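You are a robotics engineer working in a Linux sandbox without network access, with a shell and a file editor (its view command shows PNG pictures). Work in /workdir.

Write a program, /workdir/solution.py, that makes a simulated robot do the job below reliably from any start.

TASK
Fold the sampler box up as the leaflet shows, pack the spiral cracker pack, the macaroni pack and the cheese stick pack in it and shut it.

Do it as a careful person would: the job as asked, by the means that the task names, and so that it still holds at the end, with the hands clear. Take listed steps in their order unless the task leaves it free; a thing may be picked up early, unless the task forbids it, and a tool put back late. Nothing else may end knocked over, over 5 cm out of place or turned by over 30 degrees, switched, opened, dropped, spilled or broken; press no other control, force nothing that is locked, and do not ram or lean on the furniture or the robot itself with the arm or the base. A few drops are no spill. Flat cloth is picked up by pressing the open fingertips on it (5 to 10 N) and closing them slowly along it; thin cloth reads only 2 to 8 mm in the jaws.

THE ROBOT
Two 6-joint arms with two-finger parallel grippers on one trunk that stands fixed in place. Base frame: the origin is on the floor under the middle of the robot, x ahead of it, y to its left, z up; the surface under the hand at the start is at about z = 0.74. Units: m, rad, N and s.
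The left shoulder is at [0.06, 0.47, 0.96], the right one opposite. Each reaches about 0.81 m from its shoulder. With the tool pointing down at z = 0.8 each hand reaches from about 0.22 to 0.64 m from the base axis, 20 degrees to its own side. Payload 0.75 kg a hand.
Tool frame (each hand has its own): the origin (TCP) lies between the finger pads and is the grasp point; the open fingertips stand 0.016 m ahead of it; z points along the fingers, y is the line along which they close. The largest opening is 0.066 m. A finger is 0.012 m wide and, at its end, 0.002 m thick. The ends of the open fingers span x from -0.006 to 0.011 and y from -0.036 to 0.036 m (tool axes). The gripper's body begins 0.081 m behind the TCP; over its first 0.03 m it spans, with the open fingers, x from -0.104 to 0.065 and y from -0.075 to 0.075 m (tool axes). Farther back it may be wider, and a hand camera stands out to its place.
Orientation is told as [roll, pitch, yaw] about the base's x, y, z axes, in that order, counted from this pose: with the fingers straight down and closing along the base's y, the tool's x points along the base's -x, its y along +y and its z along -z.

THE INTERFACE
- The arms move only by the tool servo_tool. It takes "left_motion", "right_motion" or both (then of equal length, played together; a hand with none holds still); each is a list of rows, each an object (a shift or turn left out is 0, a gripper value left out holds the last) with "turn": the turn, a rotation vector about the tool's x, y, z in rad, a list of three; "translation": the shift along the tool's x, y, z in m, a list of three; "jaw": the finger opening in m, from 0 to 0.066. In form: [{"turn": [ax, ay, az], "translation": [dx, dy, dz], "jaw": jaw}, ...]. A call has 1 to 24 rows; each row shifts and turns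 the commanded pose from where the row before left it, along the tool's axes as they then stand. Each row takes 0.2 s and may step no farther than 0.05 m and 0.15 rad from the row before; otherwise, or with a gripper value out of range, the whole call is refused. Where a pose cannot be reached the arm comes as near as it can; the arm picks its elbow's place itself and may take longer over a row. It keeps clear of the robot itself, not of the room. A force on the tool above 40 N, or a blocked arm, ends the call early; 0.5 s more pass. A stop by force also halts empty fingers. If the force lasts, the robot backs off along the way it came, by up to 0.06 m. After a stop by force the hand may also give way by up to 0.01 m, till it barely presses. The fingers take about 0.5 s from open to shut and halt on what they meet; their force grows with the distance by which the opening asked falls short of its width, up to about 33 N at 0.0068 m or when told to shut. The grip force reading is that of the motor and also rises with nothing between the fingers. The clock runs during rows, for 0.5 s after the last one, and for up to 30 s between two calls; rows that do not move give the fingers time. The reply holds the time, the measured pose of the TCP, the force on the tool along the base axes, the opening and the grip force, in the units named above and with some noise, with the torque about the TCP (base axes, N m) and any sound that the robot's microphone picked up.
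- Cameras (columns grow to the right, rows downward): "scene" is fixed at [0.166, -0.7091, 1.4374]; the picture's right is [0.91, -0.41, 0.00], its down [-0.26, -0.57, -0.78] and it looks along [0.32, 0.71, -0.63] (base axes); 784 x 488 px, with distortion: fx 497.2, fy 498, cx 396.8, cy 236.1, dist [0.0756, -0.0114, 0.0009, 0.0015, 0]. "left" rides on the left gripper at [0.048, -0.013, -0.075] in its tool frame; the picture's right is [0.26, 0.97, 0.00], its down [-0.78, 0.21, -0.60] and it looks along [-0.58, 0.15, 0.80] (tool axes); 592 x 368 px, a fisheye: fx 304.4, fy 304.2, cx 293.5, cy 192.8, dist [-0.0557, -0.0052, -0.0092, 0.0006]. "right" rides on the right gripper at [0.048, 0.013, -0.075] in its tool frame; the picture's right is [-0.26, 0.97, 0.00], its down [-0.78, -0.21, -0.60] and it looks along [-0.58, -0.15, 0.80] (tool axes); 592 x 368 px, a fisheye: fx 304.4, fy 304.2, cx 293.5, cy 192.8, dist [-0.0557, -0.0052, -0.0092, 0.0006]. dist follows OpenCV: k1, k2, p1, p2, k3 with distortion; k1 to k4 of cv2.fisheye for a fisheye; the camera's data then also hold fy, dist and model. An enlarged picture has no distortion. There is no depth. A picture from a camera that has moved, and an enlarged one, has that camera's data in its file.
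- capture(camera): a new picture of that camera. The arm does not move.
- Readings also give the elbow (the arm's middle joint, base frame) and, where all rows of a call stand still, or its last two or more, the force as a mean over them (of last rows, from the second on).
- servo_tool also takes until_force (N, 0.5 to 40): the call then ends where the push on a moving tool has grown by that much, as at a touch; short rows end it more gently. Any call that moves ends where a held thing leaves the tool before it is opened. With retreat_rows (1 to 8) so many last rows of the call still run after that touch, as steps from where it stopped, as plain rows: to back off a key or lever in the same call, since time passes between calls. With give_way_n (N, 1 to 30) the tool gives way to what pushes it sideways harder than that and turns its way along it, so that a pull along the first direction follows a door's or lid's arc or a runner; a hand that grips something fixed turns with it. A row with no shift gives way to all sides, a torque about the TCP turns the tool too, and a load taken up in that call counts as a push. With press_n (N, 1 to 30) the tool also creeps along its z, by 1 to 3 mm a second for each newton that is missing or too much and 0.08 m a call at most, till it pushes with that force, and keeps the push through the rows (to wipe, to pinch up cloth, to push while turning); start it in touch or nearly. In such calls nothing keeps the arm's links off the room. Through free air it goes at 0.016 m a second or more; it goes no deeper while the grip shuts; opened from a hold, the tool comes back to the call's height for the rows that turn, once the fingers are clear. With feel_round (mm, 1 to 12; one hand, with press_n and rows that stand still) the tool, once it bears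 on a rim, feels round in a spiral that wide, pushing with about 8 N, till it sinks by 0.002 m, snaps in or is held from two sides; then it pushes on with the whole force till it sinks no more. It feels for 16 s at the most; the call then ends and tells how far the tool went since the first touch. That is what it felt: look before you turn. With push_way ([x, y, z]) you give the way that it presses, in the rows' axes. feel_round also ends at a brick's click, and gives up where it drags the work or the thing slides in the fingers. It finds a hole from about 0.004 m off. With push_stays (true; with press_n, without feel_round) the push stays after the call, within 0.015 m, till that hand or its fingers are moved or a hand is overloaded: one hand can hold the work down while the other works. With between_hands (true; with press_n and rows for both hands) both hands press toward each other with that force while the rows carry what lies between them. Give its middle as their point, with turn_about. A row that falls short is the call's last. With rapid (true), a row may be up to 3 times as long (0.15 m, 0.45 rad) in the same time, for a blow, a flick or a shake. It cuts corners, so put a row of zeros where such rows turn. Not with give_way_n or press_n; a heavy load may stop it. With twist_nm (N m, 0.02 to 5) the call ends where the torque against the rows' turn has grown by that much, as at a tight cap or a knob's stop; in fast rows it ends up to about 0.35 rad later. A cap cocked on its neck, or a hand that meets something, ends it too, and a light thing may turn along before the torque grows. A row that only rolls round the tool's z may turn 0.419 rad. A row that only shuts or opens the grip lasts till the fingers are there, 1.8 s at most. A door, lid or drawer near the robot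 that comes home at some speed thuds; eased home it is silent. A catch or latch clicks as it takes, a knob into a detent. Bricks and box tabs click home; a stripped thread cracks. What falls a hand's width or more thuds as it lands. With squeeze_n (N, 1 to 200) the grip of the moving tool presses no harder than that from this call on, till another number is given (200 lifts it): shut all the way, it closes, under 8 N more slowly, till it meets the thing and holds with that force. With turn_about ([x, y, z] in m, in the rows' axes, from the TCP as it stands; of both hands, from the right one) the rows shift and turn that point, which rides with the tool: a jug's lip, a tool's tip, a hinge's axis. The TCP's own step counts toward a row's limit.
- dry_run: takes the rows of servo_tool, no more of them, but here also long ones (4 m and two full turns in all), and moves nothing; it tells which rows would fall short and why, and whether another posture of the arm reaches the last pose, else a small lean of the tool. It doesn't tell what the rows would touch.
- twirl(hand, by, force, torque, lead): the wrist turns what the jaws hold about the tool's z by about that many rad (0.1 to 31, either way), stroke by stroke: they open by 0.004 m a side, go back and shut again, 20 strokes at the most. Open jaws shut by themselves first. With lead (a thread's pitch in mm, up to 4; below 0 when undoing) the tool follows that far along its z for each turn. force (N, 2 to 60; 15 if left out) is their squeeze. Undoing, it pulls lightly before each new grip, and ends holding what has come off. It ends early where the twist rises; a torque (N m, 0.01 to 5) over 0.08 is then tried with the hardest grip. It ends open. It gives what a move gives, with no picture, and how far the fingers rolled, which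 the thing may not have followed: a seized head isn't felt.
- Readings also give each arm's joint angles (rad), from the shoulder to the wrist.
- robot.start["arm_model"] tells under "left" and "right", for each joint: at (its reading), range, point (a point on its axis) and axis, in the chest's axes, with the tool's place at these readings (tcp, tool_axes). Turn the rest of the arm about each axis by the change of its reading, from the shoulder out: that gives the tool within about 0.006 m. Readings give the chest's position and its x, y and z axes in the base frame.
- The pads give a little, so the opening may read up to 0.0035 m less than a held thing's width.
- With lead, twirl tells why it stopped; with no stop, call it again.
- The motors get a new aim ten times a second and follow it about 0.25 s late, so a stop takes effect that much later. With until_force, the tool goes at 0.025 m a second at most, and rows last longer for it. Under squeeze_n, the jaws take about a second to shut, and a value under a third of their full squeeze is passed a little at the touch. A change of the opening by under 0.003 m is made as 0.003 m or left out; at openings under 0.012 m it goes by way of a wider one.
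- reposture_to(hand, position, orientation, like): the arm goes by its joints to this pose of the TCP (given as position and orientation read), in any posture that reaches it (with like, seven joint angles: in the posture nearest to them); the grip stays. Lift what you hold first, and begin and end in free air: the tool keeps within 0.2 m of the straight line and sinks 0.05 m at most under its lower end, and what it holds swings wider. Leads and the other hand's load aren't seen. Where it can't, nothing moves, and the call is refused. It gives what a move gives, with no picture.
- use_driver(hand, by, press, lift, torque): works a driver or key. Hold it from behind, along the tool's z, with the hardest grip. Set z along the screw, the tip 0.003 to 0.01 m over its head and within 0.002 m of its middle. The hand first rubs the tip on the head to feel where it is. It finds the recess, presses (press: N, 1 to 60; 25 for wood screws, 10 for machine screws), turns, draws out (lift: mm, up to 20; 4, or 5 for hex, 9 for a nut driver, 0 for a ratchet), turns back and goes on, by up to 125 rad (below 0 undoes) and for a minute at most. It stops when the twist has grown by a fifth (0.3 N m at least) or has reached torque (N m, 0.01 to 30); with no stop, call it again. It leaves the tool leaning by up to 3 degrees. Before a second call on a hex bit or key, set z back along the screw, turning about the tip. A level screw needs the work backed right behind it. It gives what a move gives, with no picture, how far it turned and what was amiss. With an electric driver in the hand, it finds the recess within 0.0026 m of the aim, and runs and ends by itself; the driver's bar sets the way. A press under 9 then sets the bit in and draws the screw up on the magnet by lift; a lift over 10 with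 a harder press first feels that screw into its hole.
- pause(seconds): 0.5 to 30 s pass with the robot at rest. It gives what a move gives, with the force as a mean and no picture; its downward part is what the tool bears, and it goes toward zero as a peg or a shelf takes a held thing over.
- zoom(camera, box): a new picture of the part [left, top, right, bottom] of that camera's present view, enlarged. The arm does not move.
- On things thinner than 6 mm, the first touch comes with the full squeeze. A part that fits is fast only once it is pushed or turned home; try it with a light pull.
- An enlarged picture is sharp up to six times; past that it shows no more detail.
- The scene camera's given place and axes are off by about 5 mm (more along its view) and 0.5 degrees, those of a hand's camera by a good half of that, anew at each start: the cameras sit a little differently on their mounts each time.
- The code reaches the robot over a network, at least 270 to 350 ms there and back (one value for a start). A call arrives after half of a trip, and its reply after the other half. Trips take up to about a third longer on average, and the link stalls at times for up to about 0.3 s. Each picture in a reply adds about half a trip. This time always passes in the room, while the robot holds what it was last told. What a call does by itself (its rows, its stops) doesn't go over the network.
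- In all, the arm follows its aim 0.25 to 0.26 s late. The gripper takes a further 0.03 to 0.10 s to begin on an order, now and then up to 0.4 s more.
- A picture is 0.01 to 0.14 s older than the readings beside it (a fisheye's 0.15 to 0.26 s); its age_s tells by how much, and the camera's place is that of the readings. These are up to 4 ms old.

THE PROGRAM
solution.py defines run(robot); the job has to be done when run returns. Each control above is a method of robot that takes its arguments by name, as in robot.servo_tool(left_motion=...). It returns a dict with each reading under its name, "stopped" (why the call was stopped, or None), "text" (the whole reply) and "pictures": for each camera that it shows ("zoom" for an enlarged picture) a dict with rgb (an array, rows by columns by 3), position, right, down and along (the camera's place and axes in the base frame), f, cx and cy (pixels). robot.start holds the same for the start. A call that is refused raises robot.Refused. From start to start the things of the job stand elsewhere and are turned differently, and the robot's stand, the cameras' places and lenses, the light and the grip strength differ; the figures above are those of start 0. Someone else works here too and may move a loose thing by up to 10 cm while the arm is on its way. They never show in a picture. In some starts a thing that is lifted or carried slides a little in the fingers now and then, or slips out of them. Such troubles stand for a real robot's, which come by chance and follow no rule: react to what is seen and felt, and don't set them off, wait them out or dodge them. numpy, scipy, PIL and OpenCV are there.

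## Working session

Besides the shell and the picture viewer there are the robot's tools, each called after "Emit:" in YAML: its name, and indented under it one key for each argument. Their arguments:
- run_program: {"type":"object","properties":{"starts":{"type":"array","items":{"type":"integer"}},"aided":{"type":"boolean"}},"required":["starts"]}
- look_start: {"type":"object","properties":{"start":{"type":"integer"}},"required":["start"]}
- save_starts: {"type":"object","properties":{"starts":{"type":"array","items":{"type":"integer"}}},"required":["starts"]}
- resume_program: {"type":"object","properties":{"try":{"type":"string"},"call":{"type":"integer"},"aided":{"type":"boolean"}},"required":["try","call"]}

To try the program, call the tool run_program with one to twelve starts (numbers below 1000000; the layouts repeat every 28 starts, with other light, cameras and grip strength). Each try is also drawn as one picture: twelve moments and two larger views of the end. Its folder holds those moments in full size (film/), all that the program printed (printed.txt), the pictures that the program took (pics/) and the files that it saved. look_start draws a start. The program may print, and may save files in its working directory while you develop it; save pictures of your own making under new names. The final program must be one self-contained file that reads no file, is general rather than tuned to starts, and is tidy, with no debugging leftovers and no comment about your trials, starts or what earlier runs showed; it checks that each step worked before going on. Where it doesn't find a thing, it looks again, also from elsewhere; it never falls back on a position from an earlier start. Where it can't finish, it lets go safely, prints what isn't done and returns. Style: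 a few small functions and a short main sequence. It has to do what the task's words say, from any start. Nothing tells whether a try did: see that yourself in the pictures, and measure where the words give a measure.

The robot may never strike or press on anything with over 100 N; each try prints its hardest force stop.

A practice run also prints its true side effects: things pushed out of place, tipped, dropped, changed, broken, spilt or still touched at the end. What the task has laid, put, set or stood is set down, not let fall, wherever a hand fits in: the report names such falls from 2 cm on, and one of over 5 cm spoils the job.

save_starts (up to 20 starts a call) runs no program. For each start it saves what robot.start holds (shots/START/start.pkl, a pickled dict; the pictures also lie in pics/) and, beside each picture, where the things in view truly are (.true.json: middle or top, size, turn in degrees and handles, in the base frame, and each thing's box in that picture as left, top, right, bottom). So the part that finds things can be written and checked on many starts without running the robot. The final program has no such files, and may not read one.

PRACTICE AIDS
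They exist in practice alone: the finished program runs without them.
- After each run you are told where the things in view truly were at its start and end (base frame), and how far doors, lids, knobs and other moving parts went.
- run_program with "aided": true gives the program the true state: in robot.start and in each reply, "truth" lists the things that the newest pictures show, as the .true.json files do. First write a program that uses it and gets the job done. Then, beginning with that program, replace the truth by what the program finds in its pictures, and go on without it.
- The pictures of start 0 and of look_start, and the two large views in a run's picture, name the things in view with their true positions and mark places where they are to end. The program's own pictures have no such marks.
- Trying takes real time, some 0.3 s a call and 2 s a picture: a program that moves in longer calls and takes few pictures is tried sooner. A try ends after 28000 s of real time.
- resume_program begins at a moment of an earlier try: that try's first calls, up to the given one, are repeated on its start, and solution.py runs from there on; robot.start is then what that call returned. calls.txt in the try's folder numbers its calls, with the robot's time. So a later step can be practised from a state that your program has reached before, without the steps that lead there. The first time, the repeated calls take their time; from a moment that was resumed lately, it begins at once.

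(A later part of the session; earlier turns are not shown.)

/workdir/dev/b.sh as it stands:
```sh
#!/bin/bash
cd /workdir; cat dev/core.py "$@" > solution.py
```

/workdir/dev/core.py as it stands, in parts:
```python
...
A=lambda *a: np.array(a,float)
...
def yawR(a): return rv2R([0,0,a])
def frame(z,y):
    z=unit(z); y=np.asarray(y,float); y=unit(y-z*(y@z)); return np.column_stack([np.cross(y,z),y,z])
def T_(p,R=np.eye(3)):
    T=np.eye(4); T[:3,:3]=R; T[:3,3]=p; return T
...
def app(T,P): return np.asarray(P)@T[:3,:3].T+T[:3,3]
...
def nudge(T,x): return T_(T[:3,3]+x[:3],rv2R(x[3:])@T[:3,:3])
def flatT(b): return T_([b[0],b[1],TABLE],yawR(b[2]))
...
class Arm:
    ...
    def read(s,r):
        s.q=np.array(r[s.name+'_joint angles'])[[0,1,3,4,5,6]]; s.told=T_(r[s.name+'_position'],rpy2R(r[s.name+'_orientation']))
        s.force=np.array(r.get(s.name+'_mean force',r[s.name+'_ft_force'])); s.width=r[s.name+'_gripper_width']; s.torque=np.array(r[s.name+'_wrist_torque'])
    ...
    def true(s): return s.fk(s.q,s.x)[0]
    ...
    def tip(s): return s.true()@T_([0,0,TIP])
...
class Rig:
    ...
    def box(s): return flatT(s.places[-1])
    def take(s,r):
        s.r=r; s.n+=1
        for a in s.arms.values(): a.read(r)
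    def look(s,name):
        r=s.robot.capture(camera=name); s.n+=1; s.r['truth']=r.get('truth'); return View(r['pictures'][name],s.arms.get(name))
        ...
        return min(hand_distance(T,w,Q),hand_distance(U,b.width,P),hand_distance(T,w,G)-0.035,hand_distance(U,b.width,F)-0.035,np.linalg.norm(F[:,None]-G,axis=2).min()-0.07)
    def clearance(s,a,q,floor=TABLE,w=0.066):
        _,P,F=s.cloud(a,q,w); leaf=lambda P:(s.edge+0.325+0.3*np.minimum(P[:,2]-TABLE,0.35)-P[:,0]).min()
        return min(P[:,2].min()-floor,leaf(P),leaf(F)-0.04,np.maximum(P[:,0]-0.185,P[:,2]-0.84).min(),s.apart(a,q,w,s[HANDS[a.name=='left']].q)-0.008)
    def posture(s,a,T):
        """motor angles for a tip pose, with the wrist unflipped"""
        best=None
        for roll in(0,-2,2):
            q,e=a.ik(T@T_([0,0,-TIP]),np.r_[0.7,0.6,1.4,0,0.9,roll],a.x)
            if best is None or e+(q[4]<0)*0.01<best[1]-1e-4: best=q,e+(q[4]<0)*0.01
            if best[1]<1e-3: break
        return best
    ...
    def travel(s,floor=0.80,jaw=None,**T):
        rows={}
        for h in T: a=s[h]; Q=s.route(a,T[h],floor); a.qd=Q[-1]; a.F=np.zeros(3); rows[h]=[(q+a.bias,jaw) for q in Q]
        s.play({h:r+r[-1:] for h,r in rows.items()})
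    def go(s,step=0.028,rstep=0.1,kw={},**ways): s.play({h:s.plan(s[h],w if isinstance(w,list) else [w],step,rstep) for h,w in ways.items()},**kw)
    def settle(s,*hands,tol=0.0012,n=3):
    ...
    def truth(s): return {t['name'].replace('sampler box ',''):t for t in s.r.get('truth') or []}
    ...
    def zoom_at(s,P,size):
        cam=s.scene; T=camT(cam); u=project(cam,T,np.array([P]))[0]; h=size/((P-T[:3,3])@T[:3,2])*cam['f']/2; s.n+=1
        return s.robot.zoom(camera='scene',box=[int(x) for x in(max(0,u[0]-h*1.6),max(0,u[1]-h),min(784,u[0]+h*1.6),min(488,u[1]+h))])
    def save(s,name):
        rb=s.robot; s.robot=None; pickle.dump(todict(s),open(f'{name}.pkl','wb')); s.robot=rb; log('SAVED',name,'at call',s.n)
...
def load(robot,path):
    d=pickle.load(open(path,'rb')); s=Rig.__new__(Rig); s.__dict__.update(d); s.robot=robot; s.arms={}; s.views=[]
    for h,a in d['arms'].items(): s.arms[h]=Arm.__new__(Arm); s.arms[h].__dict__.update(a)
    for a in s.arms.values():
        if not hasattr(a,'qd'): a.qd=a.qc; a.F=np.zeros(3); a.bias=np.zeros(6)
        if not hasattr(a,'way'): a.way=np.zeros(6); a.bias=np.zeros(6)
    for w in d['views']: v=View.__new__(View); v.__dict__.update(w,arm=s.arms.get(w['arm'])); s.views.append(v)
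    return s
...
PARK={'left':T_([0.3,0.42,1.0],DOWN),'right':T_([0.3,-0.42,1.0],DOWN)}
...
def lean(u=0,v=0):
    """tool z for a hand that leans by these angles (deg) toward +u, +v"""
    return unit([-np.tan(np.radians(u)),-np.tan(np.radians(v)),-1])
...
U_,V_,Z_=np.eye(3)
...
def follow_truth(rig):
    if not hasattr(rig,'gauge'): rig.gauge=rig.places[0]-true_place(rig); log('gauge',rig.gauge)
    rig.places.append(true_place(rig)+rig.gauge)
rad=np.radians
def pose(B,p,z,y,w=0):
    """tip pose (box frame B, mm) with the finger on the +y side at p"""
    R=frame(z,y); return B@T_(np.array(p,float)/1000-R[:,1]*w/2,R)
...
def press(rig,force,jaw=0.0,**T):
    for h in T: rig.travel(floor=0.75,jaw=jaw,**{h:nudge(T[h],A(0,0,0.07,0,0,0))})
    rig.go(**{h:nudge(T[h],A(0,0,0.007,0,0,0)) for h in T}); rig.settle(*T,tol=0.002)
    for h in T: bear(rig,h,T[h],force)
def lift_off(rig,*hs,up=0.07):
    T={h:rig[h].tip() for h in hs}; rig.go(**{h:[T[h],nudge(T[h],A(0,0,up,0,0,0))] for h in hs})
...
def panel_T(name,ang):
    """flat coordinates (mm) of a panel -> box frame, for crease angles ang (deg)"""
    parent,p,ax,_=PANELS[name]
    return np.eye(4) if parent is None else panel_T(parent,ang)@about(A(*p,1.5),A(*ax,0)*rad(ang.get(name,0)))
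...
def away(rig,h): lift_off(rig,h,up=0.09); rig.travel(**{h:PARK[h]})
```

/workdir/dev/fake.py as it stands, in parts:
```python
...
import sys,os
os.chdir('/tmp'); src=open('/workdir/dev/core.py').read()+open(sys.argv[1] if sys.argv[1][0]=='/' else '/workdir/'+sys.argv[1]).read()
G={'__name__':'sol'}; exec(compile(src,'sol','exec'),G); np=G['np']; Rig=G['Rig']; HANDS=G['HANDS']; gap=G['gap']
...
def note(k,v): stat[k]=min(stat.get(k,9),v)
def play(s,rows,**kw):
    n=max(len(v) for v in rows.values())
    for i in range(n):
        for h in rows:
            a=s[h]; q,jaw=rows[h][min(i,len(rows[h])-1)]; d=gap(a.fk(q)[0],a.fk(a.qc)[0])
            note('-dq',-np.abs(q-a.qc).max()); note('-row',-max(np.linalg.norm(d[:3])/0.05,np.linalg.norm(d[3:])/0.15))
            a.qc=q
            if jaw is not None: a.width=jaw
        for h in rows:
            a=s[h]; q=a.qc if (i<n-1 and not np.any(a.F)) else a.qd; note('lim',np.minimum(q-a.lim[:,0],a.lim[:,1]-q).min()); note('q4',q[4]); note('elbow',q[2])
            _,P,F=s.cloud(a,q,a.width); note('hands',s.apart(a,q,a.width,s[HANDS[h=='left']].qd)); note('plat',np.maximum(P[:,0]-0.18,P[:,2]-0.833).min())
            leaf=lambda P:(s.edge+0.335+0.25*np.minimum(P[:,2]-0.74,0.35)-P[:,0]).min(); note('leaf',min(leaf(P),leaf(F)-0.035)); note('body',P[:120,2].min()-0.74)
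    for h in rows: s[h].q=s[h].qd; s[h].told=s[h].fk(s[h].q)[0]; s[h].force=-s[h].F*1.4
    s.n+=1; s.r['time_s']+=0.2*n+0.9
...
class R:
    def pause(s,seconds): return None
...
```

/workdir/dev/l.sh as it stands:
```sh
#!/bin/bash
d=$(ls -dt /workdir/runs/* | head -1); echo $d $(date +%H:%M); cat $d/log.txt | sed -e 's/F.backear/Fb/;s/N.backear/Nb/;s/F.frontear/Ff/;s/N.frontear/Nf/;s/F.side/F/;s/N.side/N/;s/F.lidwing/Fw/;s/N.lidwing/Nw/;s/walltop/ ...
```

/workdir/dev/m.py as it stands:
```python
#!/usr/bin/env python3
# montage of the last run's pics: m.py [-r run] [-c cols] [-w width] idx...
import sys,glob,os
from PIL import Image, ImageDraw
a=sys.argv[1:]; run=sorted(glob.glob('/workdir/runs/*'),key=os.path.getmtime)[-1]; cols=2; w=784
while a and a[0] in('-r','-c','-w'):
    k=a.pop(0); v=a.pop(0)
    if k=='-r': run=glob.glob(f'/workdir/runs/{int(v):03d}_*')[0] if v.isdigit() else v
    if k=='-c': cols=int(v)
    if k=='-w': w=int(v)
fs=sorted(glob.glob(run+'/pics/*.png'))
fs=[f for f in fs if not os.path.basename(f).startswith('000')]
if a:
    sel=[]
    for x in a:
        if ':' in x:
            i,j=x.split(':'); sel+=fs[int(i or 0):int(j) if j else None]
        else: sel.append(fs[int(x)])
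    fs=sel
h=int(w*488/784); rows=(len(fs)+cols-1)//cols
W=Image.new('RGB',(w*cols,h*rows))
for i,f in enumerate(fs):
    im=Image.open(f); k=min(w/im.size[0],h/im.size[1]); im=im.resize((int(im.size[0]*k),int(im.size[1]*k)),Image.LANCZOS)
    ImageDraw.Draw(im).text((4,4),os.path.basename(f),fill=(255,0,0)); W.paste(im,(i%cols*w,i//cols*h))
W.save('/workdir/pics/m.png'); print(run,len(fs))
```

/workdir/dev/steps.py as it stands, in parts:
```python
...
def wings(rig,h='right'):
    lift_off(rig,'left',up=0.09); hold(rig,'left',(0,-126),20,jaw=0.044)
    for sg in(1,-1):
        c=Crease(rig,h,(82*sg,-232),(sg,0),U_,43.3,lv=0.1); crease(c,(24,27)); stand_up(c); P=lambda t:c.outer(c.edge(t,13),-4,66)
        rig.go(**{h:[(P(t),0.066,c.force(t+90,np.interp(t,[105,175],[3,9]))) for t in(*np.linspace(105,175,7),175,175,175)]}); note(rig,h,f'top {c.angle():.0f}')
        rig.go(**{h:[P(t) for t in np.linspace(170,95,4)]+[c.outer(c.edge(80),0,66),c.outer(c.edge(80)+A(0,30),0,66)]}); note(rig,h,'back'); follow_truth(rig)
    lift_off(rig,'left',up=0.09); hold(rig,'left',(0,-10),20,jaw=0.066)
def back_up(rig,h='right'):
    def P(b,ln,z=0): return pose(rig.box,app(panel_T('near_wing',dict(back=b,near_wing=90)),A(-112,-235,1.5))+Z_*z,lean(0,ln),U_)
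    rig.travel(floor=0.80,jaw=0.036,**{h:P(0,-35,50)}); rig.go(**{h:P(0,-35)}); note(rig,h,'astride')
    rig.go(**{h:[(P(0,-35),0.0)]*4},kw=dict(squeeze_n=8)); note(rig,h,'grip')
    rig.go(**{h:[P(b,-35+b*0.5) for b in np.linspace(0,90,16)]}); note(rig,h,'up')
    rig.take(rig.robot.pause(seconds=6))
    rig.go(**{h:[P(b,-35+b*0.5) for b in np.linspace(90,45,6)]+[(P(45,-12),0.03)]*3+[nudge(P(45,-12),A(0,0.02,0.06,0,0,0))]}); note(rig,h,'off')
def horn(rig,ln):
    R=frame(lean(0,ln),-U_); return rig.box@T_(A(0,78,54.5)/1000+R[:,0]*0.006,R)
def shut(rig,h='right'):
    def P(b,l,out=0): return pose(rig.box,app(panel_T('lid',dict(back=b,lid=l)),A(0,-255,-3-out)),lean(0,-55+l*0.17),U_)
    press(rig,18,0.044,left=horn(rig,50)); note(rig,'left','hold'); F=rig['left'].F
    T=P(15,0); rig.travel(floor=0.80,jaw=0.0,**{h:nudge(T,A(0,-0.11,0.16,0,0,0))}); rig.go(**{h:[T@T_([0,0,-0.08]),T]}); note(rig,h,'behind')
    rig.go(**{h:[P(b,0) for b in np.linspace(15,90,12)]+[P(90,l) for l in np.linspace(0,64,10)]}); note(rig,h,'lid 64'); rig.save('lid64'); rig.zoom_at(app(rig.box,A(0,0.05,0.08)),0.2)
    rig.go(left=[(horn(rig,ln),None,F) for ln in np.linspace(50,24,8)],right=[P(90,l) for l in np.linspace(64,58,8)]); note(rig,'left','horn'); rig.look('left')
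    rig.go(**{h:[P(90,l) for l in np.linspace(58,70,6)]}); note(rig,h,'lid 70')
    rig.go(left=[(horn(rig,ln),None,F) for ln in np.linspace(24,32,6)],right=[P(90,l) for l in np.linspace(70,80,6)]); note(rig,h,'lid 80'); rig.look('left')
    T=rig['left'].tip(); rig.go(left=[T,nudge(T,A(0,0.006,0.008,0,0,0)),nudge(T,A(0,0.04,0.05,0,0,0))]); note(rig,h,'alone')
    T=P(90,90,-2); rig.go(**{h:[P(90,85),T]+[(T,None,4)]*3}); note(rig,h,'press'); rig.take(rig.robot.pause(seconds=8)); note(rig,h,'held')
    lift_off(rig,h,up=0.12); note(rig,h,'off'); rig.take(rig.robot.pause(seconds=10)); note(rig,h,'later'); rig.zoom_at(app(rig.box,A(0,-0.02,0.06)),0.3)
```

```bash
cd /workdir && dev/l.sh 200 90 '^[^ ]+ (roll|up|grip|back|flap|off|top|astr|hold|beh|lid|horn|alone|press|held|later)|TEXT|UNR|SAVED|TIGHT'; python3 dev/m.py -c 2 -w 600
```

```text
/workdir/runs/049_start13 19:46
252 hold t=572 | l [-0.2 -126.2 4.1] c[-10 20 -42] F[0 1 25] | back=3 flap=56 ([0.397, 0.051, 0.746], 179.0) 
261 roll w=0.0005 g=0.1 [77.5 -231.8 1.3] [78. -231.8 1.5] [-8 0 22] back=3 Fw=6 flap=56 ([0.397, 0.051], 179.0) 
269 roll w=0.0465 g=7.6 [76. -231.3 2.2] [118.5 -232. 21.2] [10 7 16] back=3 Fw=37 flap=56 ([0.397, 0.051], 179.0) 
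276 roll w=0.0437 g=8.3 [77. -232.4 2.3] [115.9 -232.4 22.2] [10 7 14] back=3 Fw=48 flap=56 ([0.397, 0.051], 179.0) 
279 up w=0.066 g=0.0 [20.4 -232.8 28.1] [86.4 -233.2 28.2] [9 4 -1] back=3 Fw=85 flap=56 ([0.397, 0.051], 179.0) 
280 top 174 w=0.0653 g=0.2 [-14.3 -235.6 10.6] [50.8 -235.9 5.7] [-2 -2 20] back=3 Fw=172 flap=56 ([0.397, 0.051], 179.0) 
281 back w=0.066 g=0.2 [24.8 -232.6 72. ] [90.8 -232.4 71.8] [1 -1 -2] back=3 Fw=93 flap=56 ([0.397, 0.051], 179.0) 
287 roll w=0.0473 g=9.2 [-118. -232.7 21.9] [-75. -232.4 2.2] [-5 -5 24] back=3 Fw=93 flap=56 Nw=32 ([0.397, 0.051], 179.0) 
293 roll w=0.0447 g=8.7 [-116. -235.1 22.5] [-76.3 -234.9 1.9] [-4 -7 27] back=3 Fw=93 flap=56 Nw=45 ([0.397, 0.051], 179.0) 
298 up w=0.066 g=0.1 [-90. -226.8 30.2] [-24. -225.8 29.8] [-8 -3 1] back=3 Fw=93 flap=56 Nw=80 ([0.397, 0.051], 179.0) 
299 top 174 w=0.066 g=0.1 [-54.8 -228.3 5. ] [11.1 -227.9 9.2] [-4 -3 16] back=3 Fw=93 flap=56 Nw=172 ([0.397, 0.051], 179.0) 
300 back w=0.066 g=0.1 [-94. -228.4 73.6] [-28. -227.6 73.5] [0 0 -4] back=3 Fw=93 flap=56 Nw=93 ([0.397, 0.051], 179.0) 
305 hold t=674 | l [0.7 -9. 4. ] c[-14 15 -31] F[2 0 25] | back=4 Nw=93 ([0.397, 0.051, 0.741], 179.0) 
SAVED wings at call 305
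307 astride w=0.0359 g=0.1 [-98.6 -234.4 32.6] [-62.7 -234.4 33.1] [0 0 2] flap=56 Nw=93 ([0.397, 0.051], 179.0) 
308 grip w=0.0026 g=7.6 [-82.6 -235. 30.9] [-80. -235. 30.9] [0 0 2] flap=56 Nw=90 ([0.398, 0.051], 179.0) 
309 up w=0.0026 g=8.0 [-85.1 -53.4 151.3] [-82.5 -53.3 151.2] [-3 -11 1] back=88 lid=4 Nw=88 ([0.397, 0.051], 179.0) 
311 off w=0.0299 g=0.2 [-104.1 -145.6 189.5] [-74.2 -144.9 189.3] [-1 1 -3] back=39 flap=33 Nw=88 ([0.397, 0.051], 179.0) 
SAVED back at call 314
319 hold w=0.0439 g=0.1 [18.6 74.2 53.7] [-25.3 74.4 54.1] [5 -2 18] back=38 Nw=88 ([0.397, 0.055], 179.0) 
321 behind w=0.0 g=25.7 [5.4 -246.9 47.1] [5.4 -246.9 47.1] [-3 -1 3] back=38 Fw=93 flap=33 Nw=88 ([0.397, 0.055], 179.0) 
322 lid 64 w=0.0 g=26.0 [-2.2 28.4 110.7] [-2.2 28.4 110.7] [-4 -6 2] back=91 Fw=93 lid=61 flap=34 Nw=88 ([0.397, 0.055], 179.0) 
SAVED lid64 at call 322
324 horn w=0.0437 g=0.1 [18.1 73.9 51.1] [-25.6 74.1 51.8] [-6 5 21] back=87 Fw=93 lid=60 flap=34 Nw=88 ([0.397, 0.055], 179.0) 
326 lid 70 w=0.0 g=25.8 [3.2 32.8 102.7] [3.2 32.8 102.7] [-2 -5 5] back=85 Fw=93 lid=71 flap=-14 Nw=88 ([0.398, 0.056], 179.0) 
327 lid 80 w=0.0 g=25.8 [1.9 42.8 88.2] [1.9 42.8 88.2] [-2 -6 7] back=90 Fw=93 lid=74 flap=-47 Nw=88 ([0.398, 0.057], 180.0) 
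329 alone w=0.0 g=26.5 [-0.1 42.9 82.2] [-0.1 42.9 82.2] [-2 -3 4] back=89 Fw=93 lid=77 flap=-21 Nw=88 ([0.396, 0.06], 179.0) 
330 press w=0.0 g=25.6 [-3.4 43.6 55.3] [-3.4 43.6 55.3] [0 -2 11] back=90 Fw=93 lid=89 flap=-11 Nw=88 ([0.395, 0.058], 180.0) 
331 held w=0.0 g=25.7 [-3.4 43.6 55.3] [-3.4 43.6 55.3] [0 -2 11] back=90 Fw=93 lid=89 flap=-12 Nw=88 ([0.395, 0.058], 180.0) 
332 off w=0.0 g=25.8 [-13.5 46.7 166.9] [-13.5 46.7 166.9] [1 -1 -3] back=86 Fw=93 lid=81 Nw=88 ([0.39, 0.065], -180.0) 
333 later w=0.0 g=25.4 [-13.6 48.2 171.3] [-13.6 48.2 171.3] [1 1 -2] back=86 Fw=93 lid=81 Nw=88 ([0.39, 0.065], -180.0) 
/workdir/runs/049_start13 4
```

View /workdir/pics/m.png

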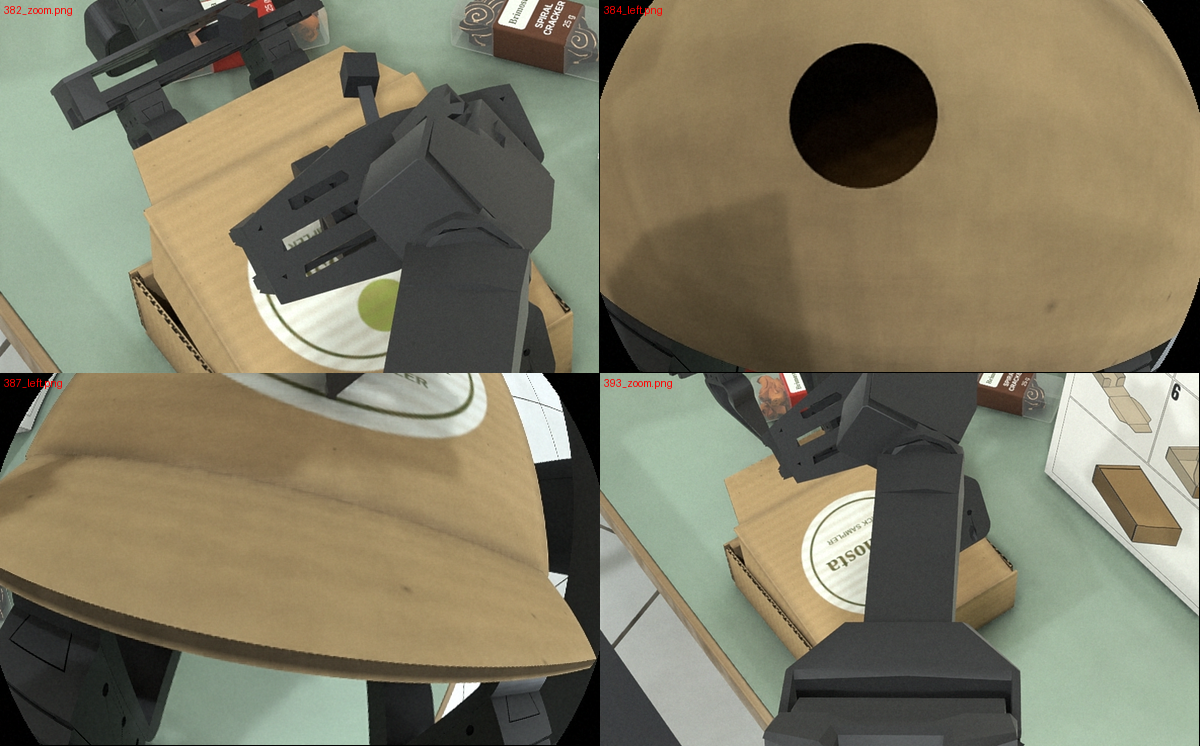

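```bash
cd /workdir; cat > dev/t12.py <<'EOF'
import json,glob,numpy as np
for s in range(28):
    T={}
    for f in glob.glob(f'/workdir/shots/{s}/pics/*.true.json')+glob.glob(f'/workdir/shots/{s}/*.true.json'):
        d=json.load(open(f)); d=d if isinstance(d,list) else d.get('things',d)
        for t in d: T[t['name']]=t
    if s==0: print({k:v for k,v in T['macaroni pack'].items()})
    b=T.get('sampler box'); l=T.get('sampler box leaflet'); line=f"{s:2d} box {b['centre'][0]:.2f} {b['centre'][1]:5.2f} {((b['yaw']+360)%360)-180:4.0f} leaf {l['centre'][0]:.2f} {l['centre'][1]:5.2f}" if b and l else f'{s:2d} ?'
    for n,sy in(('spiral cracker pack',.47),('macaroni pack',.47),('cheese stick pack',-.47)):
        t=T.get(n)
        if t: c=t['centre']; az=np.degrees(np.arctan2(c[1]-sy,c[0]-.06)); line+=f" | {c[0]:.2f} {c[1]:5.2f} r{np.hypot(c[0]-.06,c[1]-sy):.2f} y{t['yaw']:4.0f} rel{(t['yaw']+90-az+90)%180-90:4.0f}"
        else: line+=' | -'
    print(line)
EOF
python3 dev/t12.py
```

```text
{'name': 'macaroni pack', 'centre': [0.499, 0.334, 0.754], 'size': [0.038, 0.105, 0.028], 'yaw': 33.0, 'tilt': 0, 'foot_top_z': [0.74, 0.768], 'box': [286, 100, 374, 149]}
 0 box 0.50  0.01   -2 leaf 0.69 -0.10 | 0.64  0.35 r0.59 y  -7 rel -86 | 0.50  0.33 r0.46 y  33 rel -40 | 0.51 -0.41 r0.45 y -83 rel  -1
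 1 ? | 0.59  0.44 r0.53 y -41 rel  53 | 0.68  0.30 r0.64 y  14 rel -61 | 0.41 -0.35 r0.37 y 105 rel  -4
 2 ? | 0.52  0.36 r0.47 y  42 rel -34 | 0.35  0.38 r0.30 y  84 rel  12 | 0.42 -0.41 r0.36 y  28 rel -72
 3 ? | 0.48  0.27 r0.47 y 117 rel  53 | 0.61  0.24 r0.60 y  41 rel -26 | 0.57 -0.49 r0.51 y -37 rel  56
 4 ? | 0.67  0.35 r0.62 y -43 rel  58 | 0.41  0.47 r0.36 y-105 rel -15 | 0.50 -0.32 r0.47 y 153 rel  44
 5 ? | 0.49  0.55 r0.44 y  75 rel -25 | 0.52  0.40 r0.46 y-160 rel -61 | 0.52 -0.26 r0.50 y  -4 rel  62
 6 ? | 0.58  0.27 r0.56 y -46 rel  65 | 0.48  0.38 r0.43 y 177 rel -80 | 0.40 -0.48 r0.34 y 118 rel  30
 7 box 0.34  0.08   13 leaf 0.58 -0.04 | 0.47  0.29 r0.45 y  16 rel -50 | 0.36  0.37 r0.32 y -54 rel  54 | 0.38 -0.35 r0.34 y  70 rel -41
 8 ? | 0.52  0.35 r0.47 y -19 rel  86 | 0.40  0.36 r0.36 y  22 rel -50 | 0.45 -0.38 r0.40 y-127 rel -50
 9 ? | 0.55  0.38 r0.50 y -70 rel  31 | 0.38  0.39 r0.33 y -83 rel  22 | 0.48 -0.41 r0.43 y  74 rel -25
10 ? | 0.62  0.34 r0.58 y-168 rel -65 | 0.44  0.38 r0.39 y-162 rel -59 | 0.38 -0.33 r0.35 y 163 rel  50
11 ? | 0.49  0.38 r0.44 y-154 rel -52 | 0.35  0.50 r0.29 y -29 rel  56 | 0.32 -0.26 r0.34 y-139 rel -88
12 ? | 0.58  0.42 r0.52 y -36 rel  59 | 0.41  0.44 r0.36 y -98 rel  -3 | 0.52 -0.33 r0.48 y   9 rel  82
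13 box 0.41  0.00    1 leaf 0.64 -0.12 | 0.62  0.19 r0.63 y  34 rel -29 | 0.48  0.30 r0.45 y  73 rel   5 | 0.37 -0.39 r0.32 y-119 rel -44
14 box 0.43  0.01   -1 leaf 0.69 -0.11 | 0.59  0.23 r0.59 y  -2 rel -68 | 0.43  0.33 r0.40 y -68 rel  43 | 0.54 -0.37 r0.49 y-123 rel -45
15 ? | 0.63  0.31 r0.60 y 145 rel  71 | 0.41  0.26 r0.41 y -73 rel  48 | 0.50 -0.45 r0.44 y -21 rel  67
16 box 0.35 -0.03    0 leaf 0.59 -0.10 | 0.52  0.25 r0.51 y  56 rel  -8 | 0.37  0.30 r0.35 y  24 rel -36 | 0.55 -0.40 r0.49 y-146 rel -65
17 ? | 0.60  0.35 r0.56 y 152 rel  75 | 0.38  0.44 r0.32 y  17 rel -68 | 0.40 -0.30 r0.38 y  68 rel -49
18 ? | 0.58  0.35 r0.53 y 163 rel  86 | 0.47  0.43 r0.42 y 101 rel  17 | 0.56 -0.40 r0.50 y  91 rel  -7
19 ? | 0.65  0.25 r0.63 y 125 rel  55 | 0.48  0.41 r0.42 y 103 rel  21 | 0.43 -0.39 r0.38 y  75 rel -27
20 ? | 0.64  0.33 r0.59 y -15 rel  88 | 0.46  0.36 r0.41 y -73 rel  33 | 0.55 -0.43 r0.49 y 154 rel  59
21 ? | 0.45  0.16 r0.50 y  73 rel  21 | 0.33  0.27 r0.34 y -89 rel  38 | 0.47 -0.45 r0.41 y -67 rel  20
22 ? | 0.45  0.47 r0.39 y 180 rel -89 | 0.59  0.38 r0.54 y -94 rel   6 | 0.36 -0.30 r0.35 y 180 rel  61
23 box 0.41  0.10   -6 leaf 0.64  0.01 | 0.60  0.33 r0.56 y-178 rel -73 | 0.38  0.48 r0.32 y 169 rel  77 | 0.34 -0.35 r0.31 y 160 rel  46
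24 ? | 0.55  0.27 r0.53 y -86 rel  26 | 0.39  0.38 r0.34 y  78 rel   4 | 0.29 -0.41 r0.24 y   4 rel  79
25 ? | 0.48  0.33 r0.45 y -79 rel  30 | 0.34  0.20 r0.39 y 148 rel -79 | 0.39 -0.39 r0.33 y-139 rel -62
26 ? | 0.61  0.32 r0.57 y -70 rel  35 | 0.51  0.37 r0.46 y 180 rel -78 | 0.41 -0.40 r0.35 y -97 rel -19
27 ? | 0.45  0.25 r0.45 y 140 rel  79 | 0.69  0.20 r0.68 y 102 rel  35 | 0.57 -0.39 r0.52 y -72 rel   9
```

```bash
cd /workdir && python3 - <<'EOF'
s=open('dev/steps.py').read()
a=s.index('def back_up')
s=s[:a]+'''def back_up(rig,h='right'):
    def P(b,z=0): return pose(rig.box,app(panel_T('near_wing',dict(back=b,near_wing=91)),A(-112,-205,1.5))+Z_*z,lean(0,-25+b*0.6),U_)
    rig.travel(floor=0.80,jaw=0.036,**{h:P(2,50)}); rig.go(**{h:P(2)}); note(rig,h,'astride')
    rig.go(**{h:[(P(2),0.0)]*4},kw=dict(squeeze_n=8)); note(rig,h,'grip')
    rig.go(**{h:[P(b) for b in np.linspace(2,80,14)]}); note(rig,h,'up')
    rig.take(rig.robot.pause(seconds=5))
    rig.go(**{h:[P(b) for b in np.linspace(80,40,6)]+[(P(40),0.024)]*3+[nudge(P(40),A(0,0.03,0.05,0,0,0))]}); note(rig,h,'off')
def shut(rig,h='right'):
    def P(b,l,out=0): return pose(rig.box,app(panel_T('lid',dict(back=b,lid=l)),A(0,-252,-3-out)),lean(0,-55+l*0.17),U_)
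    L=lambda v,z,ln:pose(rig.box,(0,v,z),lean(0,ln),-U_)
    press(rig,16,0.044,left=L(77,55,35)); note(rig,'left','hold')
    T=P(15,0); rig.travel(floor=0.80,jaw=0.0,**{h:nudge(T,A(0,-0.11,0.16,0,0,0))}); rig.go(**{h:[T@T_([0,0,-0.08]),T]}); note(rig,h,'behind')
    rig.go(**{h:[P(b,0) for b in np.linspace(15,90,12)]+[P(90,l) for l in np.linspace(0,50,8)]}); note(rig,h,'lid 50')
    T=rig['left'].tip(); rig.go(left=[T,L(80,62,35),L(108,64,18)]); rig.go(**{h:[P(90,l) for l in np.linspace(50,72,5)]}); rig.settle('left',h); note(rig,h,'lid 72'); rig.save('lid72'); tuck(rig)
def tuck(rig,h='right'):
    def P(b,l,out=0): return pose(rig.box,app(panel_T('lid',dict(back=b,lid=l)),A(0,-252,-3-out)),lean(0,-55+l*0.17),U_)
    L=lambda v,z,ln:pose(rig.box,(0,v,z),lean(0,ln),-U_)
    rig.look('left'); rig.zoom_at(app(rig.box,A(0,0.05,0.08)),0.2)
    rig.go(left=[L(v,z,18) for v,z in zip(np.linspace(102,69,8),np.linspace(64,57,8))],right=[P(90,l) for l in np.linspace(72,69,8)]); note(rig,'left','horn'); rig.zoom_at(app(rig.box,A(0,0.05,0.08)),0.2)
    rig.go(left=[L(v,57,ln) for v,ln in zip(np.linspace(69,73,6),np.linspace(18,32,6))],right=[P(90,l) for l in np.linspace(70,81,6)]); note(rig,h,'lid 81')
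    rig.go(left=[L(85,62,32),L(115,100,32)]); note(rig,h,'alone')
    T=P(90,90,-1); rig.go(**{h:[P(90,85),T]+[(T,None,4)]*3}); note(rig,h,'press'); rig.take(rig.robot.pause(seconds=8)); note(rig,h,'held')
    lift_off(rig,h,up=0.12); note(rig,h,'off'); rig.take(rig.robot.pause(seconds=10)); note(rig,h,'later'); rig.zoom_at(app(rig.box,A(0,-0.02,0.06)),0.3)
def grasps(rig,h,src,dst,side):
    """hand poses in the pack's frame, best first, that the arm reaches at both ends"""
    a=rig[h]
    for su,sv in sorted(((su,sv) for su in side for sv in(0,10,-10,20,-20,30,-30)),key=lambda t:3*abs(t[0])+abs(t[1])):
        for k in(1,-1):
            G=T_(A(0,0,0.016),frame(lean(su,sv),k*U_))
            for turn in(0,np.pi):
                D=dst@T_(np.zeros(3),yawR(turn)); qs=[rig.posture(a,nudge(T@G,A(0,0,z,0,0,0))) for T in(src,D) for z in(0,0.08)]
                if all(e<1e-3 and q[2]>0.5 and q[4]>0.3 and abs(q[5])<2.85 and abs(q[3])<1.5 for q,e in qs): yield G,D
def pack_in(rig,h,src,u):
    G,D=next(grasps(rig,h,src,rig.box@T_(A(u,-15,3)/1000),(0,))); up=lambda T,z:nudge(T@G,A(0,0,z,0,0,0))
    rig.travel(floor=0.78,jaw=0.066,**{h:up(src,0.07)}); rig.go(**{h:up(src,0.025)}); rig.settle(h); rig.go(**{h:up(src,0)})
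    rig.go(**{h:[(up(src,0),0.0)]*6},kw=dict(squeeze_n=15)); note(rig,h,'grip')
    rig.go(**{h:up(src,0.075)}); rig.travel(floor=0.81,**{h:up(D,0.075)}); rig.go(**{h:up(D,0.03)}); rig.settle(h); note(rig,h,'over')
    w=rig[h].width+0.008; rig.go(**{h:[up(D,0.0),up(D,-0.001)]+[(up(D,-0.001),w)]*3+[up(D,0.02),up(D,0.08)]}); note(rig,h,'set')
def true_pack(rig,name):
    t=rig.truth()[name]; return flatT([*(np.array(t['centre'][:2])+rig.gauge[:2]),rad(t['yaw'])])
'''
open('dev/steps.py','w').write(s)
EOF
cat > dev/e2.py <<'EOF'
def run(robot):
    rig=load(robot,'/workdir/runs/049_start13/wings.pkl')
    back_up(rig); away(rig,'right'); away(rig,'left'); follow_truth(rig); rig.save('back')
    P=lambda x,y,a:flatT([x+rig.gauge[0],y+rig.gauge[1],rad(a)])
    pack_in(rig,'left',P(0.624,0.186,34),44); pack_in(rig,'left',P(0.476,0.299,73),0); rig.travel(left=PARK['left']); pack_in(rig,'right',P(0.37,-0.385,-119),-44); rig.travel(right=PARK['right'])
    rig.look('scene'); rig.zoom_at(app(rig.box,A(0,0,0.03)),0.25); follow_truth(rig); rig.save('packed'); shut(rig)
EOF
cat dev/steps.py dev/e2.py > /tmp/x.py; time python3 dev/fake.py /tmp/x.py -v | awk '!s[$0]++'; dev/b.sh dev/steps.py dev/e2.py
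```

```text
astride r[0.77 0.38 2.15 0.7  0.42 1.72]
grip r[0.77 0.38 2.15 0.7  0.42 1.72]
up r[ 1.15  1.07  0.46 -0.24  1.95  2.72] -dq=-0.34
off r[ 1.02  0.44  1.46 -0.05  1.21  2.64] -dq=-0.418
-- back 698
grip l[ 0.39  1.02  0.93  0.27  0.9  -0.72] leaf=-0.067
over l[ 0.75  0.79  1.25  0.36  0.86 -1.03] leaf=-0.053
set l[ 0.75  0.72  1.22  0.34  0.97 -0.99]
grip l[0.38 0.62 1.67 0.04 0.83 0.06]
over l[ 0.9   0.86  1.07  0.03  1.19 -0.69]
set l[ 0.9   0.8   1.02  0.03  1.3  -0.69]
grip r[ 0.3   0.33  2.24 -0.06  0.55 -2.3 ]
over r[ 1.07  1.05  0.71 -0.06  1.37  2.69]
set r[ 1.07  1.01  0.62 -0.06  1.5   2.69]
-- packed 767
hold l[0.56 0.51 1.89 1.02 0.6  1.32]
behind r[0.31 0.59 2.12 1.48 0.88 0.61]
lid r[0.86 0.67 1.38 0.86 0.62 1.85]
lid r[0.9  0.8  1.23 0.73 0.62 1.99]
-- lid72 791
horn l[0.69 0.53 1.71 0.4  0.71 1.98] hands=0.009
lid r[0.92 0.85 1.19 0.69 0.62 2.03] hands=0.006
alone r[0.92 0.85 1.19 0.69 0.62 2.03]
press r[0.92 0.9  1.15 0.65 0.61 2.05]
held r[0.92 0.9  1.15 0.65 0.61 2.05]
off r[0.92 0.73 1.05 0.48 0.84 2.29]
later r[0.92 0.73 1.05 0.48 0.84 2.29]
real	0m1.:00s
user	0m1.984s
sys	0m0.122s
```

```bash
cd /workdir && python3 - <<'EOF'
s=open('dev/core.py').read()
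s=s.replace("leaf=lambda P:(s.edge+0.325+0.3*np.minimum(P[:,2]-TABLE,0.35)-P[:,0]).min()","leaf=s.room")
s=s.replace("    def clearance(s,","""    leaf=-0.124
    def room(s,P):
        sheet=np.maximum(s.edge+0.328+0.3*np.minimum(P[:,2]-TABLE,0.35)-P[:,0],np.abs(P[:,1]-s.leaf)-0.215)
        return np.minimum(sheet,s.edge+0.435-P[:,0]).min()
    def clearance(s,""")
open('dev/core.py','w').write(s)
s=open('dev/fake.py').read()
s=s.replace("leaf=lambda P:(s.edge+0.335+0.25*np.minimum(P[:,2]-0.74,0.35)-P[:,0]).min()","leaf=s.room")
open('dev/fake.py','w').write(s)
s=open('dev/steps.py').read()
s=s.replace("and abs(q[3])<1.5 for q,e in qs)","and abs(q[3])<1.5 and rig.clearance(a,q,0.73)>0.012 for q,e in qs)")
open('dev/steps.py','w').write(s)
EOF
cat dev/steps.py dev/e2.py > /tmp/x.py; python3 dev/fake.py /tmp/x.py -v | awk '!s[$0]++' | sed -n 5,15p; dev/b.sh dev/steps.py dev/e2.py
```

```text
-- back 698
grip l[ 0.39  1.02  0.93  0.27  0.9  -0.72] leaf=0.013
over l[ 0.75  0.79  1.25  0.36  0.86 -1.03] leaf=0.013
set l[ 0.75  0.72  1.22  0.34  0.97 -0.99]
grip l[0.38 0.62 1.67 0.04 0.83 0.06]
over l[ 0.9   0.86  1.07  0.03  1.19 -0.69]
set l[ 0.9   0.8   1.02  0.03  1.3  -0.69]
grip r[ 0.3   0.33  2.24 -0.06  0.55 -2.3 ]
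over r[ 1.07  1.05  0.71 -0.06  1.37  2.69]
set r[ 1.07  1.01  0.62 -0.06  1.5   2.69]
-- packed 767
```

Emit:
resume_program:
  try: "runs/049_start13"
  call: 305
  aided: true

```text
start 13: the program ran to its end; ended at 867 s after 79 calls; force stops 0; side effects: none; picture: runs/050_start13/film.png
truly, at the start (base frame, m): sampler box middle [0.411, 0.001, 0.741], turned -179.0 degrees; spiral cracker pack middle [0.624, 0.186, 0.754], turned 34.0 degrees; sampler box inside top [0.411, -0.001, 0.743], turned -179.0 degrees; macaroni pack middle [0.476, 0.299, 0.754], turned 73.0 degrees; cheese stick pack middle [0.37, -0.385, 0.754], turned -119.0 degrees; sampler box right back ear middle [0.301, -0.107, 0.741], turned to 0.0 degrees (shut 90.0, open 0.0); sampler box back wall middle [0.413, -0.106, 0.741], turned to -0.0 degrees (shut 90.0, open 0.0); sampler box right side middle [0.299, -0.001, 0.741], turned to 0.0 degrees (shut 90.0, open 0.0); sampler box right lid wing middle [0.312, -0.213, 0.741], turned to 0.0 degrees (shut 90.0, open 0.0); sampler box lid middle [0.414, -0.208, 0.741], turned to 0.0 degrees (shut 90.0, open 0.0); sampler box right front ear middle [0.298, 0.107, 0.741], turned to -0.0 degrees (shut 90.0, open 0.0); sampler box inner wall middle [0.409, 0.166, 0.741], turned to -0.0 degrees (shut 90.0, open 0.0); sampler box wall top middle [0.409, 0.137, 0.741], turned to -0.0 degrees (shut 90.0, open 0.0); sampler box front wall middle [0.41, 0.108, 0.741], turned to -0.0 degrees (shut 90.0, open 0.0); sampler box left back ear middle [0.525, -0.104, 0.741], turned to 0.0 degrees (shut 90.0, open 0.0); sampler box leaflet middle [0.641, -0.124, 0.89], turned -90.0 degrees
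truly, at the end (base frame, m): sampler box middle [0.396, 0.341, 0.741], turned -176.0 degrees; spiral cracker pack middle [0.441, 0.328, 0.757], turned 6.0 degrees; sampler box inside top [0.396, 0.339, 0.743], turned -176.0 degrees; macaroni pack middle [0.394, 0.321, 0.757], turned 5.0 degrees; cheese stick pack middle [0.354, 0.034, 0.754], turned 2.0 degrees; sampler box wall top middle [0.39, 0.419, 0.793], turned to 88.6 degrees (shut 90.0, open 0.0); sampler box front wall middle [0.39, 0.423, 0.767], turned to 89.4 degrees (shut 90.0, open 0.0); sampler box inner wall middle [0.39, 0.416, 0.768], turned to 90.6 degrees (shut 90.0, open 0.0); sampler box right front ear middle [0.332, 0.415, 0.767], turned to 89.6 degrees (shut 90.0, open 0.0); sampler box left side middle [0.482, 0.348, 0.767], turned to 89.8 degrees (shut 90.0, open 0.0); sampler box right side middle [0.309, 0.334, 0.767], turned to 89.1 degrees (shut 90.0, open 0.0); sampler box right lid wing middle [0.328, 0.141, 0.811], turned to 87.5 degrees (shut 90.0, open 0.0); sampler box lid flap middle [0.416, 0.069, 0.842], turned to 56.4 degrees (shut 90.0, open 0.0); sampler box lid middle [0.411, 0.143, 0.792], turned to -1.1 degrees (shut 90.0, open 0.0); sampler box left back ear middle [0.46, 0.269, 0.767], turned to 92.7 degrees (shut 90.0, open 0.0); sampler box right back ear middle [0.343, 0.261, 0.767], turned to 93.9 degrees (shut 90.0, open 0.0)
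truly, parts that move: sampler box right back ear turns from 90 (shut) to 0 (open) degrees: 0 at the start, 0 to 94.3 on the way, 93.9 at the end; sampler box back wall turns from 90 (shut) to 0 (open) degrees: -0 at the start, -0 to 76.5 on the way, 24 at the end; sampler box right side turns from 90 (shut) to 0 (open) degrees: 0 at the start, 0 to 89.2 on the way, 89.1 at the end; sampler box right lid wing turns from 90 (shut) to 0 (open) degrees: 0 at the start, 0 to 172 on the way, 87.5 at the end; sampler box lid turns from 90 (shut) to 0 (open) degrees: 0 at the start, -1.1 to 7.1 on the way, -1.1 at the end; sampler box right front ear turns from 90 (shut) to 0 (open) degrees: -0 at the start, -0 to 89.6 on the way, 89.6 at the end; sampler box inner wall turns from 90 (shut) to 0 (open) degrees: -0 at the start, -0 to 90.6 on the way, 90.6 at the end; sampler box wall top turns from 90 (shut) to 0 (open) degrees: -0 at the start, -0 to 89 on the way, 88.6 at the end
```

```bash
cd /workdir && dev/l.sh 200 90; python3 dev/m.py -c 3 -w 520
```

```text
/workdir/runs/050_start13 19:57
307 astride w=0.0359 g=0.1 [-100. -202.4 37.3] [-64.1 -202.3 37.6] [0 1 1] back=4 flap=56 Nw=93 ([0.397, 0.051], 179.0) 
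308 grip w=0.0026 g=8.3 [-84. -204.7 34.7] [-81.4 -204.7 34.7] [0 0 1] back=4 flap=56 Nw=89 ([0.397, 0.051], 179.0) 
309 up w=0.0026 g=8.1 [-84.7 -73.2 124.6] [-82.1 -73.1 124.6] [-4 -10 2] back=76 lid=7 flap=56 Nw=88 ([0.397, 0.051], 179.0) 
311 off w=0.0239 g=0.1 [-102.6 -123.2 151.3] [-78.7 -122.8 151. ] [-2 -6 0] back=27 flap=56 Nw=88 ([0.397, 0.051], 179.0) 
SAVED back at call 315
322 grip w=0.0372 g=12.4 [210.9 124.8 16.7] [241.6 145.8 16.6] [0 0 1] back=27 flap=56 Nw=88 ([0.397, 0.051], 179.0) 
328 over w=0.0372 g=12.5 [29.5 -13.4 50.7] [66.7 -13.3 50.9] [-4 3 -1] back=27 Fw=93 Nw=88 ([0.397, 0.051], 179.0) 
329 set w=0.0452 g=0.1 [24.9 -13.7 98.9] [70.1 -13.4 99.1] [0 1 -4] back=26 Fw=93 Nw=88 ([0.403, 0.052], 179.0) 
334 grip w=0.0372 g=12.6 [69.9 231.7 14.5] [80.4 267.4 14.6] [0 0 3] back=26 flap=56 Nw=88 ([0.403, 0.052], 179.0) 
340 over w=0.0372 g=13.2 [-17.6 -15.3 53.7] [19.6 -15.3 53.6] [-3 4 -1] back=26 Fw=93 Nw=88 ([0.403, 0.052], 179.0) 
341 set w=0.0452 g=0.0 [-22.8 -13.5 100.2] [22.4 -13.5 100. ] [0 1 -3] back=26 Fw=93 Nw=88 ([0.403, 0.052], 179.0) 
350 grip w=0.0372 g=12.0 [-14.6 -421.1 15.3] [-32.6 -453.7 15.3] [0 0 2] back=26 Fw=93 flap=56 Nw=88 ([0.403, 0.052], 179.0) 
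356 over w=0.0372 g=12.5 [-62.8 -14.8 50. ] [-25.6 -14.7 50. ] [-2 -2 -2] back=30 Fw=93 flap=57 Nw=88 ([0.395, 0.326], -175.0) 
357 set w=0.0452 g=0.0 [-66.9 -15.2 95.7] [-21.7 -15.2 95.5] [1 1 -3] back=26 Fw=93 flap=56 Nw=88 ([0.396, 0.339], -176.0) 
SAVED packed at call 360
365 hold w=0.0452 g=0.0 [22.7 77. 55.9] [-22.5 76.6 55.8] [1 1 17] back=26 Fw=93 Nw=88 ([0.396, 0.339], -176.0) 
367 behind w=0.0 g=26.4 [3.2 -245.9 47.7] [3.2 -245.9 47.7] [-6 -6 2] back=26 Fw=93 flap=56 Nw=88 ([0.396, 0.339], -175.0) 
UNREACHABLE right [0.4053 0.1948 0.8997] 0.107 [0.96 1.18 0.07 0.6 1.03 2.37]
UNREACHABLE right [0.4037 0.214 0.9061] 0.042 [0.98 1.18 0.07 0.57 0.99 2.39]
UNREACHABLE right [0.4021 0.2338 0.9103] 0.0763 [1. 1.18 0.07 0.54 0.97 2.43]
UNREACHABLE right [0.4005 0.254 0.912 ] 0.0921 [1.02 1.18 0.07 0.5 0.95 2.47]
UNREACHABLE right [0.4005 0.254 0.912 ] 0.0921 [1.02 1.18 0.07 0.5 0.95 2.47]
UNREACHABLE right [0.3993 0.2688 0.9116] 0.1018 [1.03 1.18 0.07 0.46 0.95 2.5 ]
UNREACHABLE right [0.3981 0.2835 0.9094] 0.1124 [1.05 1.18 0.07 0.42 0.95 2.54]
UNREACHABLE right [0.3969 0.2978 0.9054] 0.1241 [1.06 1.18 0.07 0.38 0.95 2.57]
UNREACHABLE right [0.3958 0.3115 0.8996] 0.1366 [1.08 1.18 0.07 0.35 0.95 2.59]
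UNREACHABLE right [0.3947 0.3243 0.8922] 0.1497 [1.09 1.18 0.07 0.32 0.95 2.61]
UNREACHABLE right [0.3938 0.3362 0.8832] 0.163 [1.1 1.18 0.07 0.3 0.94 2.63]
UNREACHABLE right [0.3929 0.3468 0.8728] 0.1765 [1.11 1.18 0.07 0.27 0.94 2.65]
368 lid 50 w=0.0 g=25.5 [-47.4 -111.5 231.5] [-47.4 -111.5 231.5] [6 10 -1] back=24 lid=-1 flap=56 Nw=88 ([0.396, 0.339], -175.0) 
UNREACHABLE right [0.3929 0.3468 0.8728] 0.1765 [1.11 1.18 0.07 0.27 0.94 2.65]
UNREACHABLE right [0.3923 0.3541 0.8639] 0.1868 [1.12 1.18 0.07 0.26 0.94 2.66]
UNREACHABLE right [0.3918 0.3604 0.8544] 0.1971 [1.12 1.18 0.07 0.25 0.94 2.66]
UNREACHABLE right [0.3913 0.3659 0.8443] 0.2071 [1.13 1.18 0.07 0.24 0.93 2.67]
UNREACHABLE right [0.391 0.3703 0.8337] 0.217 [1.13 1.18 0.07 0.23 0.93 2.67]
373 lid 72 w=0.0 g=25.5 [-51.1 -118.2 199.7] [-51.1 -118.2 199.7] [3 6 1] Fw=93 lid=-1 flap=56 Nw=88 ([0.396, 0.339], -175.0) 
SAVED lid72 at call 373
UNREACHABLE right [0.391 0.3703 0.8337] 0.217 [1.13 1.18 0.07 0.23 0.93 2.67]
UNREACHABLE right [0.391 0.37 0.8345] 0.2162 [1.13 1.18 0.07 0.23 0.93 2.67]
UNREACHABLE right [0.391 0.3697 0.8354] 0.2155 [1.13 1.18 0.07 0.23 0.93 2.67]
UNREACHABLE right [0.3911 0.3694 0.8362] 0.2147 [1.13 1.18 0.07 0.23 0.93 2.67]
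UNREACHABLE right [0.3911 0.369 0.837 ] 0.2139 [1.13 1.18 0.07 0.23 0.93 2.67]
UNREACHABLE right [0.3911 0.3687 0.8379] 0.2132 [1.13 1.18 0.07 0.23 0.93 2.67]
UNREACHABLE right [0.3911 0.3684 0.8387] 0.2124 [1.13 1.18 0.07 0.23 0.93 2.67]
UNREACHABLE right [0.3912 0.368 0.8395] 0.2116 [1.13 1.18 0.07 0.23 0.93 2.67]
376 horn w=0.0452 g=0.1 [19.8 68.9 55.5] [-25.4 68.6 55.8] [-1 1 2] lid=-1 flap=56 Nw=88 ([0.396, 0.339], -175.0) 
UNREACHABLE right [0.3911 0.3688 0.8376] 0.2134 [1.13 1.18 0.07 0.23 0.93 2.67]
UNREACHABLE right [0.391 0.3705 0.8333] 0.2173 [1.13 1.18 0.07 0.23 0.93 2.67]
UNREACHABLE right [0.3908 0.3719 0.829 ] 0.2212 [1.13 1.18 0.07 0.22 0.93 2.68]
UNREACHABLE right [0.3907 0.3733 0.8246] 0.225 [1.13 1.18 0.07 0.22 0.93 2.68]
UNREACHABLE right [0.3906 0.3744 0.8201] 0.2287 [1.14 1.18 0.07 0.21 0.93 2.68]
UNREACHABLE right [0.3906 0.3754 0.8156] 0.2324 [1.14 1.18 0.07 0.21 0.93 2.68]
378 lid 81 w=0.0 g=25.7 [-51.4 -117.8 191.9] [-51.4 -117.8 191.9] [5 10 0] lid=-1 flap=56 Nw=88 ([0.396, 0.339], -175.0) 
379 alone w=0.0 g=25.5 [-50.9 -117.9 191.9] [-50.9 -117.9 191.9] [2 4 -2] Fw=93 lid=-1 flap=56 Nw=88 ([0.396, 0.341], -176.0) 
UNREACHABLE right [0.3905 0.3767 0.8074] 0.239 [1.14 1.18 0.07 0.21 0.93 2.68]
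UNREACHABLE right [0.3904 0.3775 0.796 ] 0.2476 [1.14 1.18 0.07 0.2 0.93 2.68]
UNREACHABLE right [0.3904 0.3775 0.796 ] 0.2476 [1.14 1.18 0.07 0.2 0.93 2.68]
UNREACHABLE right [0.3904 0.3775 0.796 ] 0.2476 [1.14 1.18 0.07 0.2 0.93 2.68]
UNREACHABLE right [0.3904 0.3775 0.796 ] 0.2476 [1.14 1.18 0.07 0.2 0.93 2.68]
380 press w=0.0 g=26.2 [-54.1 -122.3 171.1] [-54.1 -122.3 171.1] [-4 -10 0] back=24 lid=-1 flap=56 Nw=88 ([0.396, 0.341], -176.0) 
381 held w=0.0 g=25.9 [-55.2 -121.2 171.4] [-55.2 -121.2 171.4] [-4 -9 0] back=24 lid=-1 flap=56 Nw=88 ([0.396, 0.341], -176.0) 
UNREACHABLE right [0.3484 0.2143 0.9114] 0.0483 [1.14 1.18 0.07 0.14 1.12 2.77]
UNREACHABLE right [0.3484 0.2143 1.0314] 0.0282 [1.14 0.88 0.47 0.14 0.99 2.75]
382 off w=0.0 g=25.9 [-66.7 -155.6 228.6] [-66.7 -155.6 228.6] [1 -1 -2] lid=-1 flap=56 Nw=88 ([0.396, 0.341], -176.0) 
383 later w=0.0 g=26.2 [-67.1 -155.5 232.3] [-67.1 -155.5 232.3] [0 0 -2] lid=-1 flap=56 Nw=88 ([0.396, 0.341], -176.0) 
/workdir/runs/050_start13 6
```

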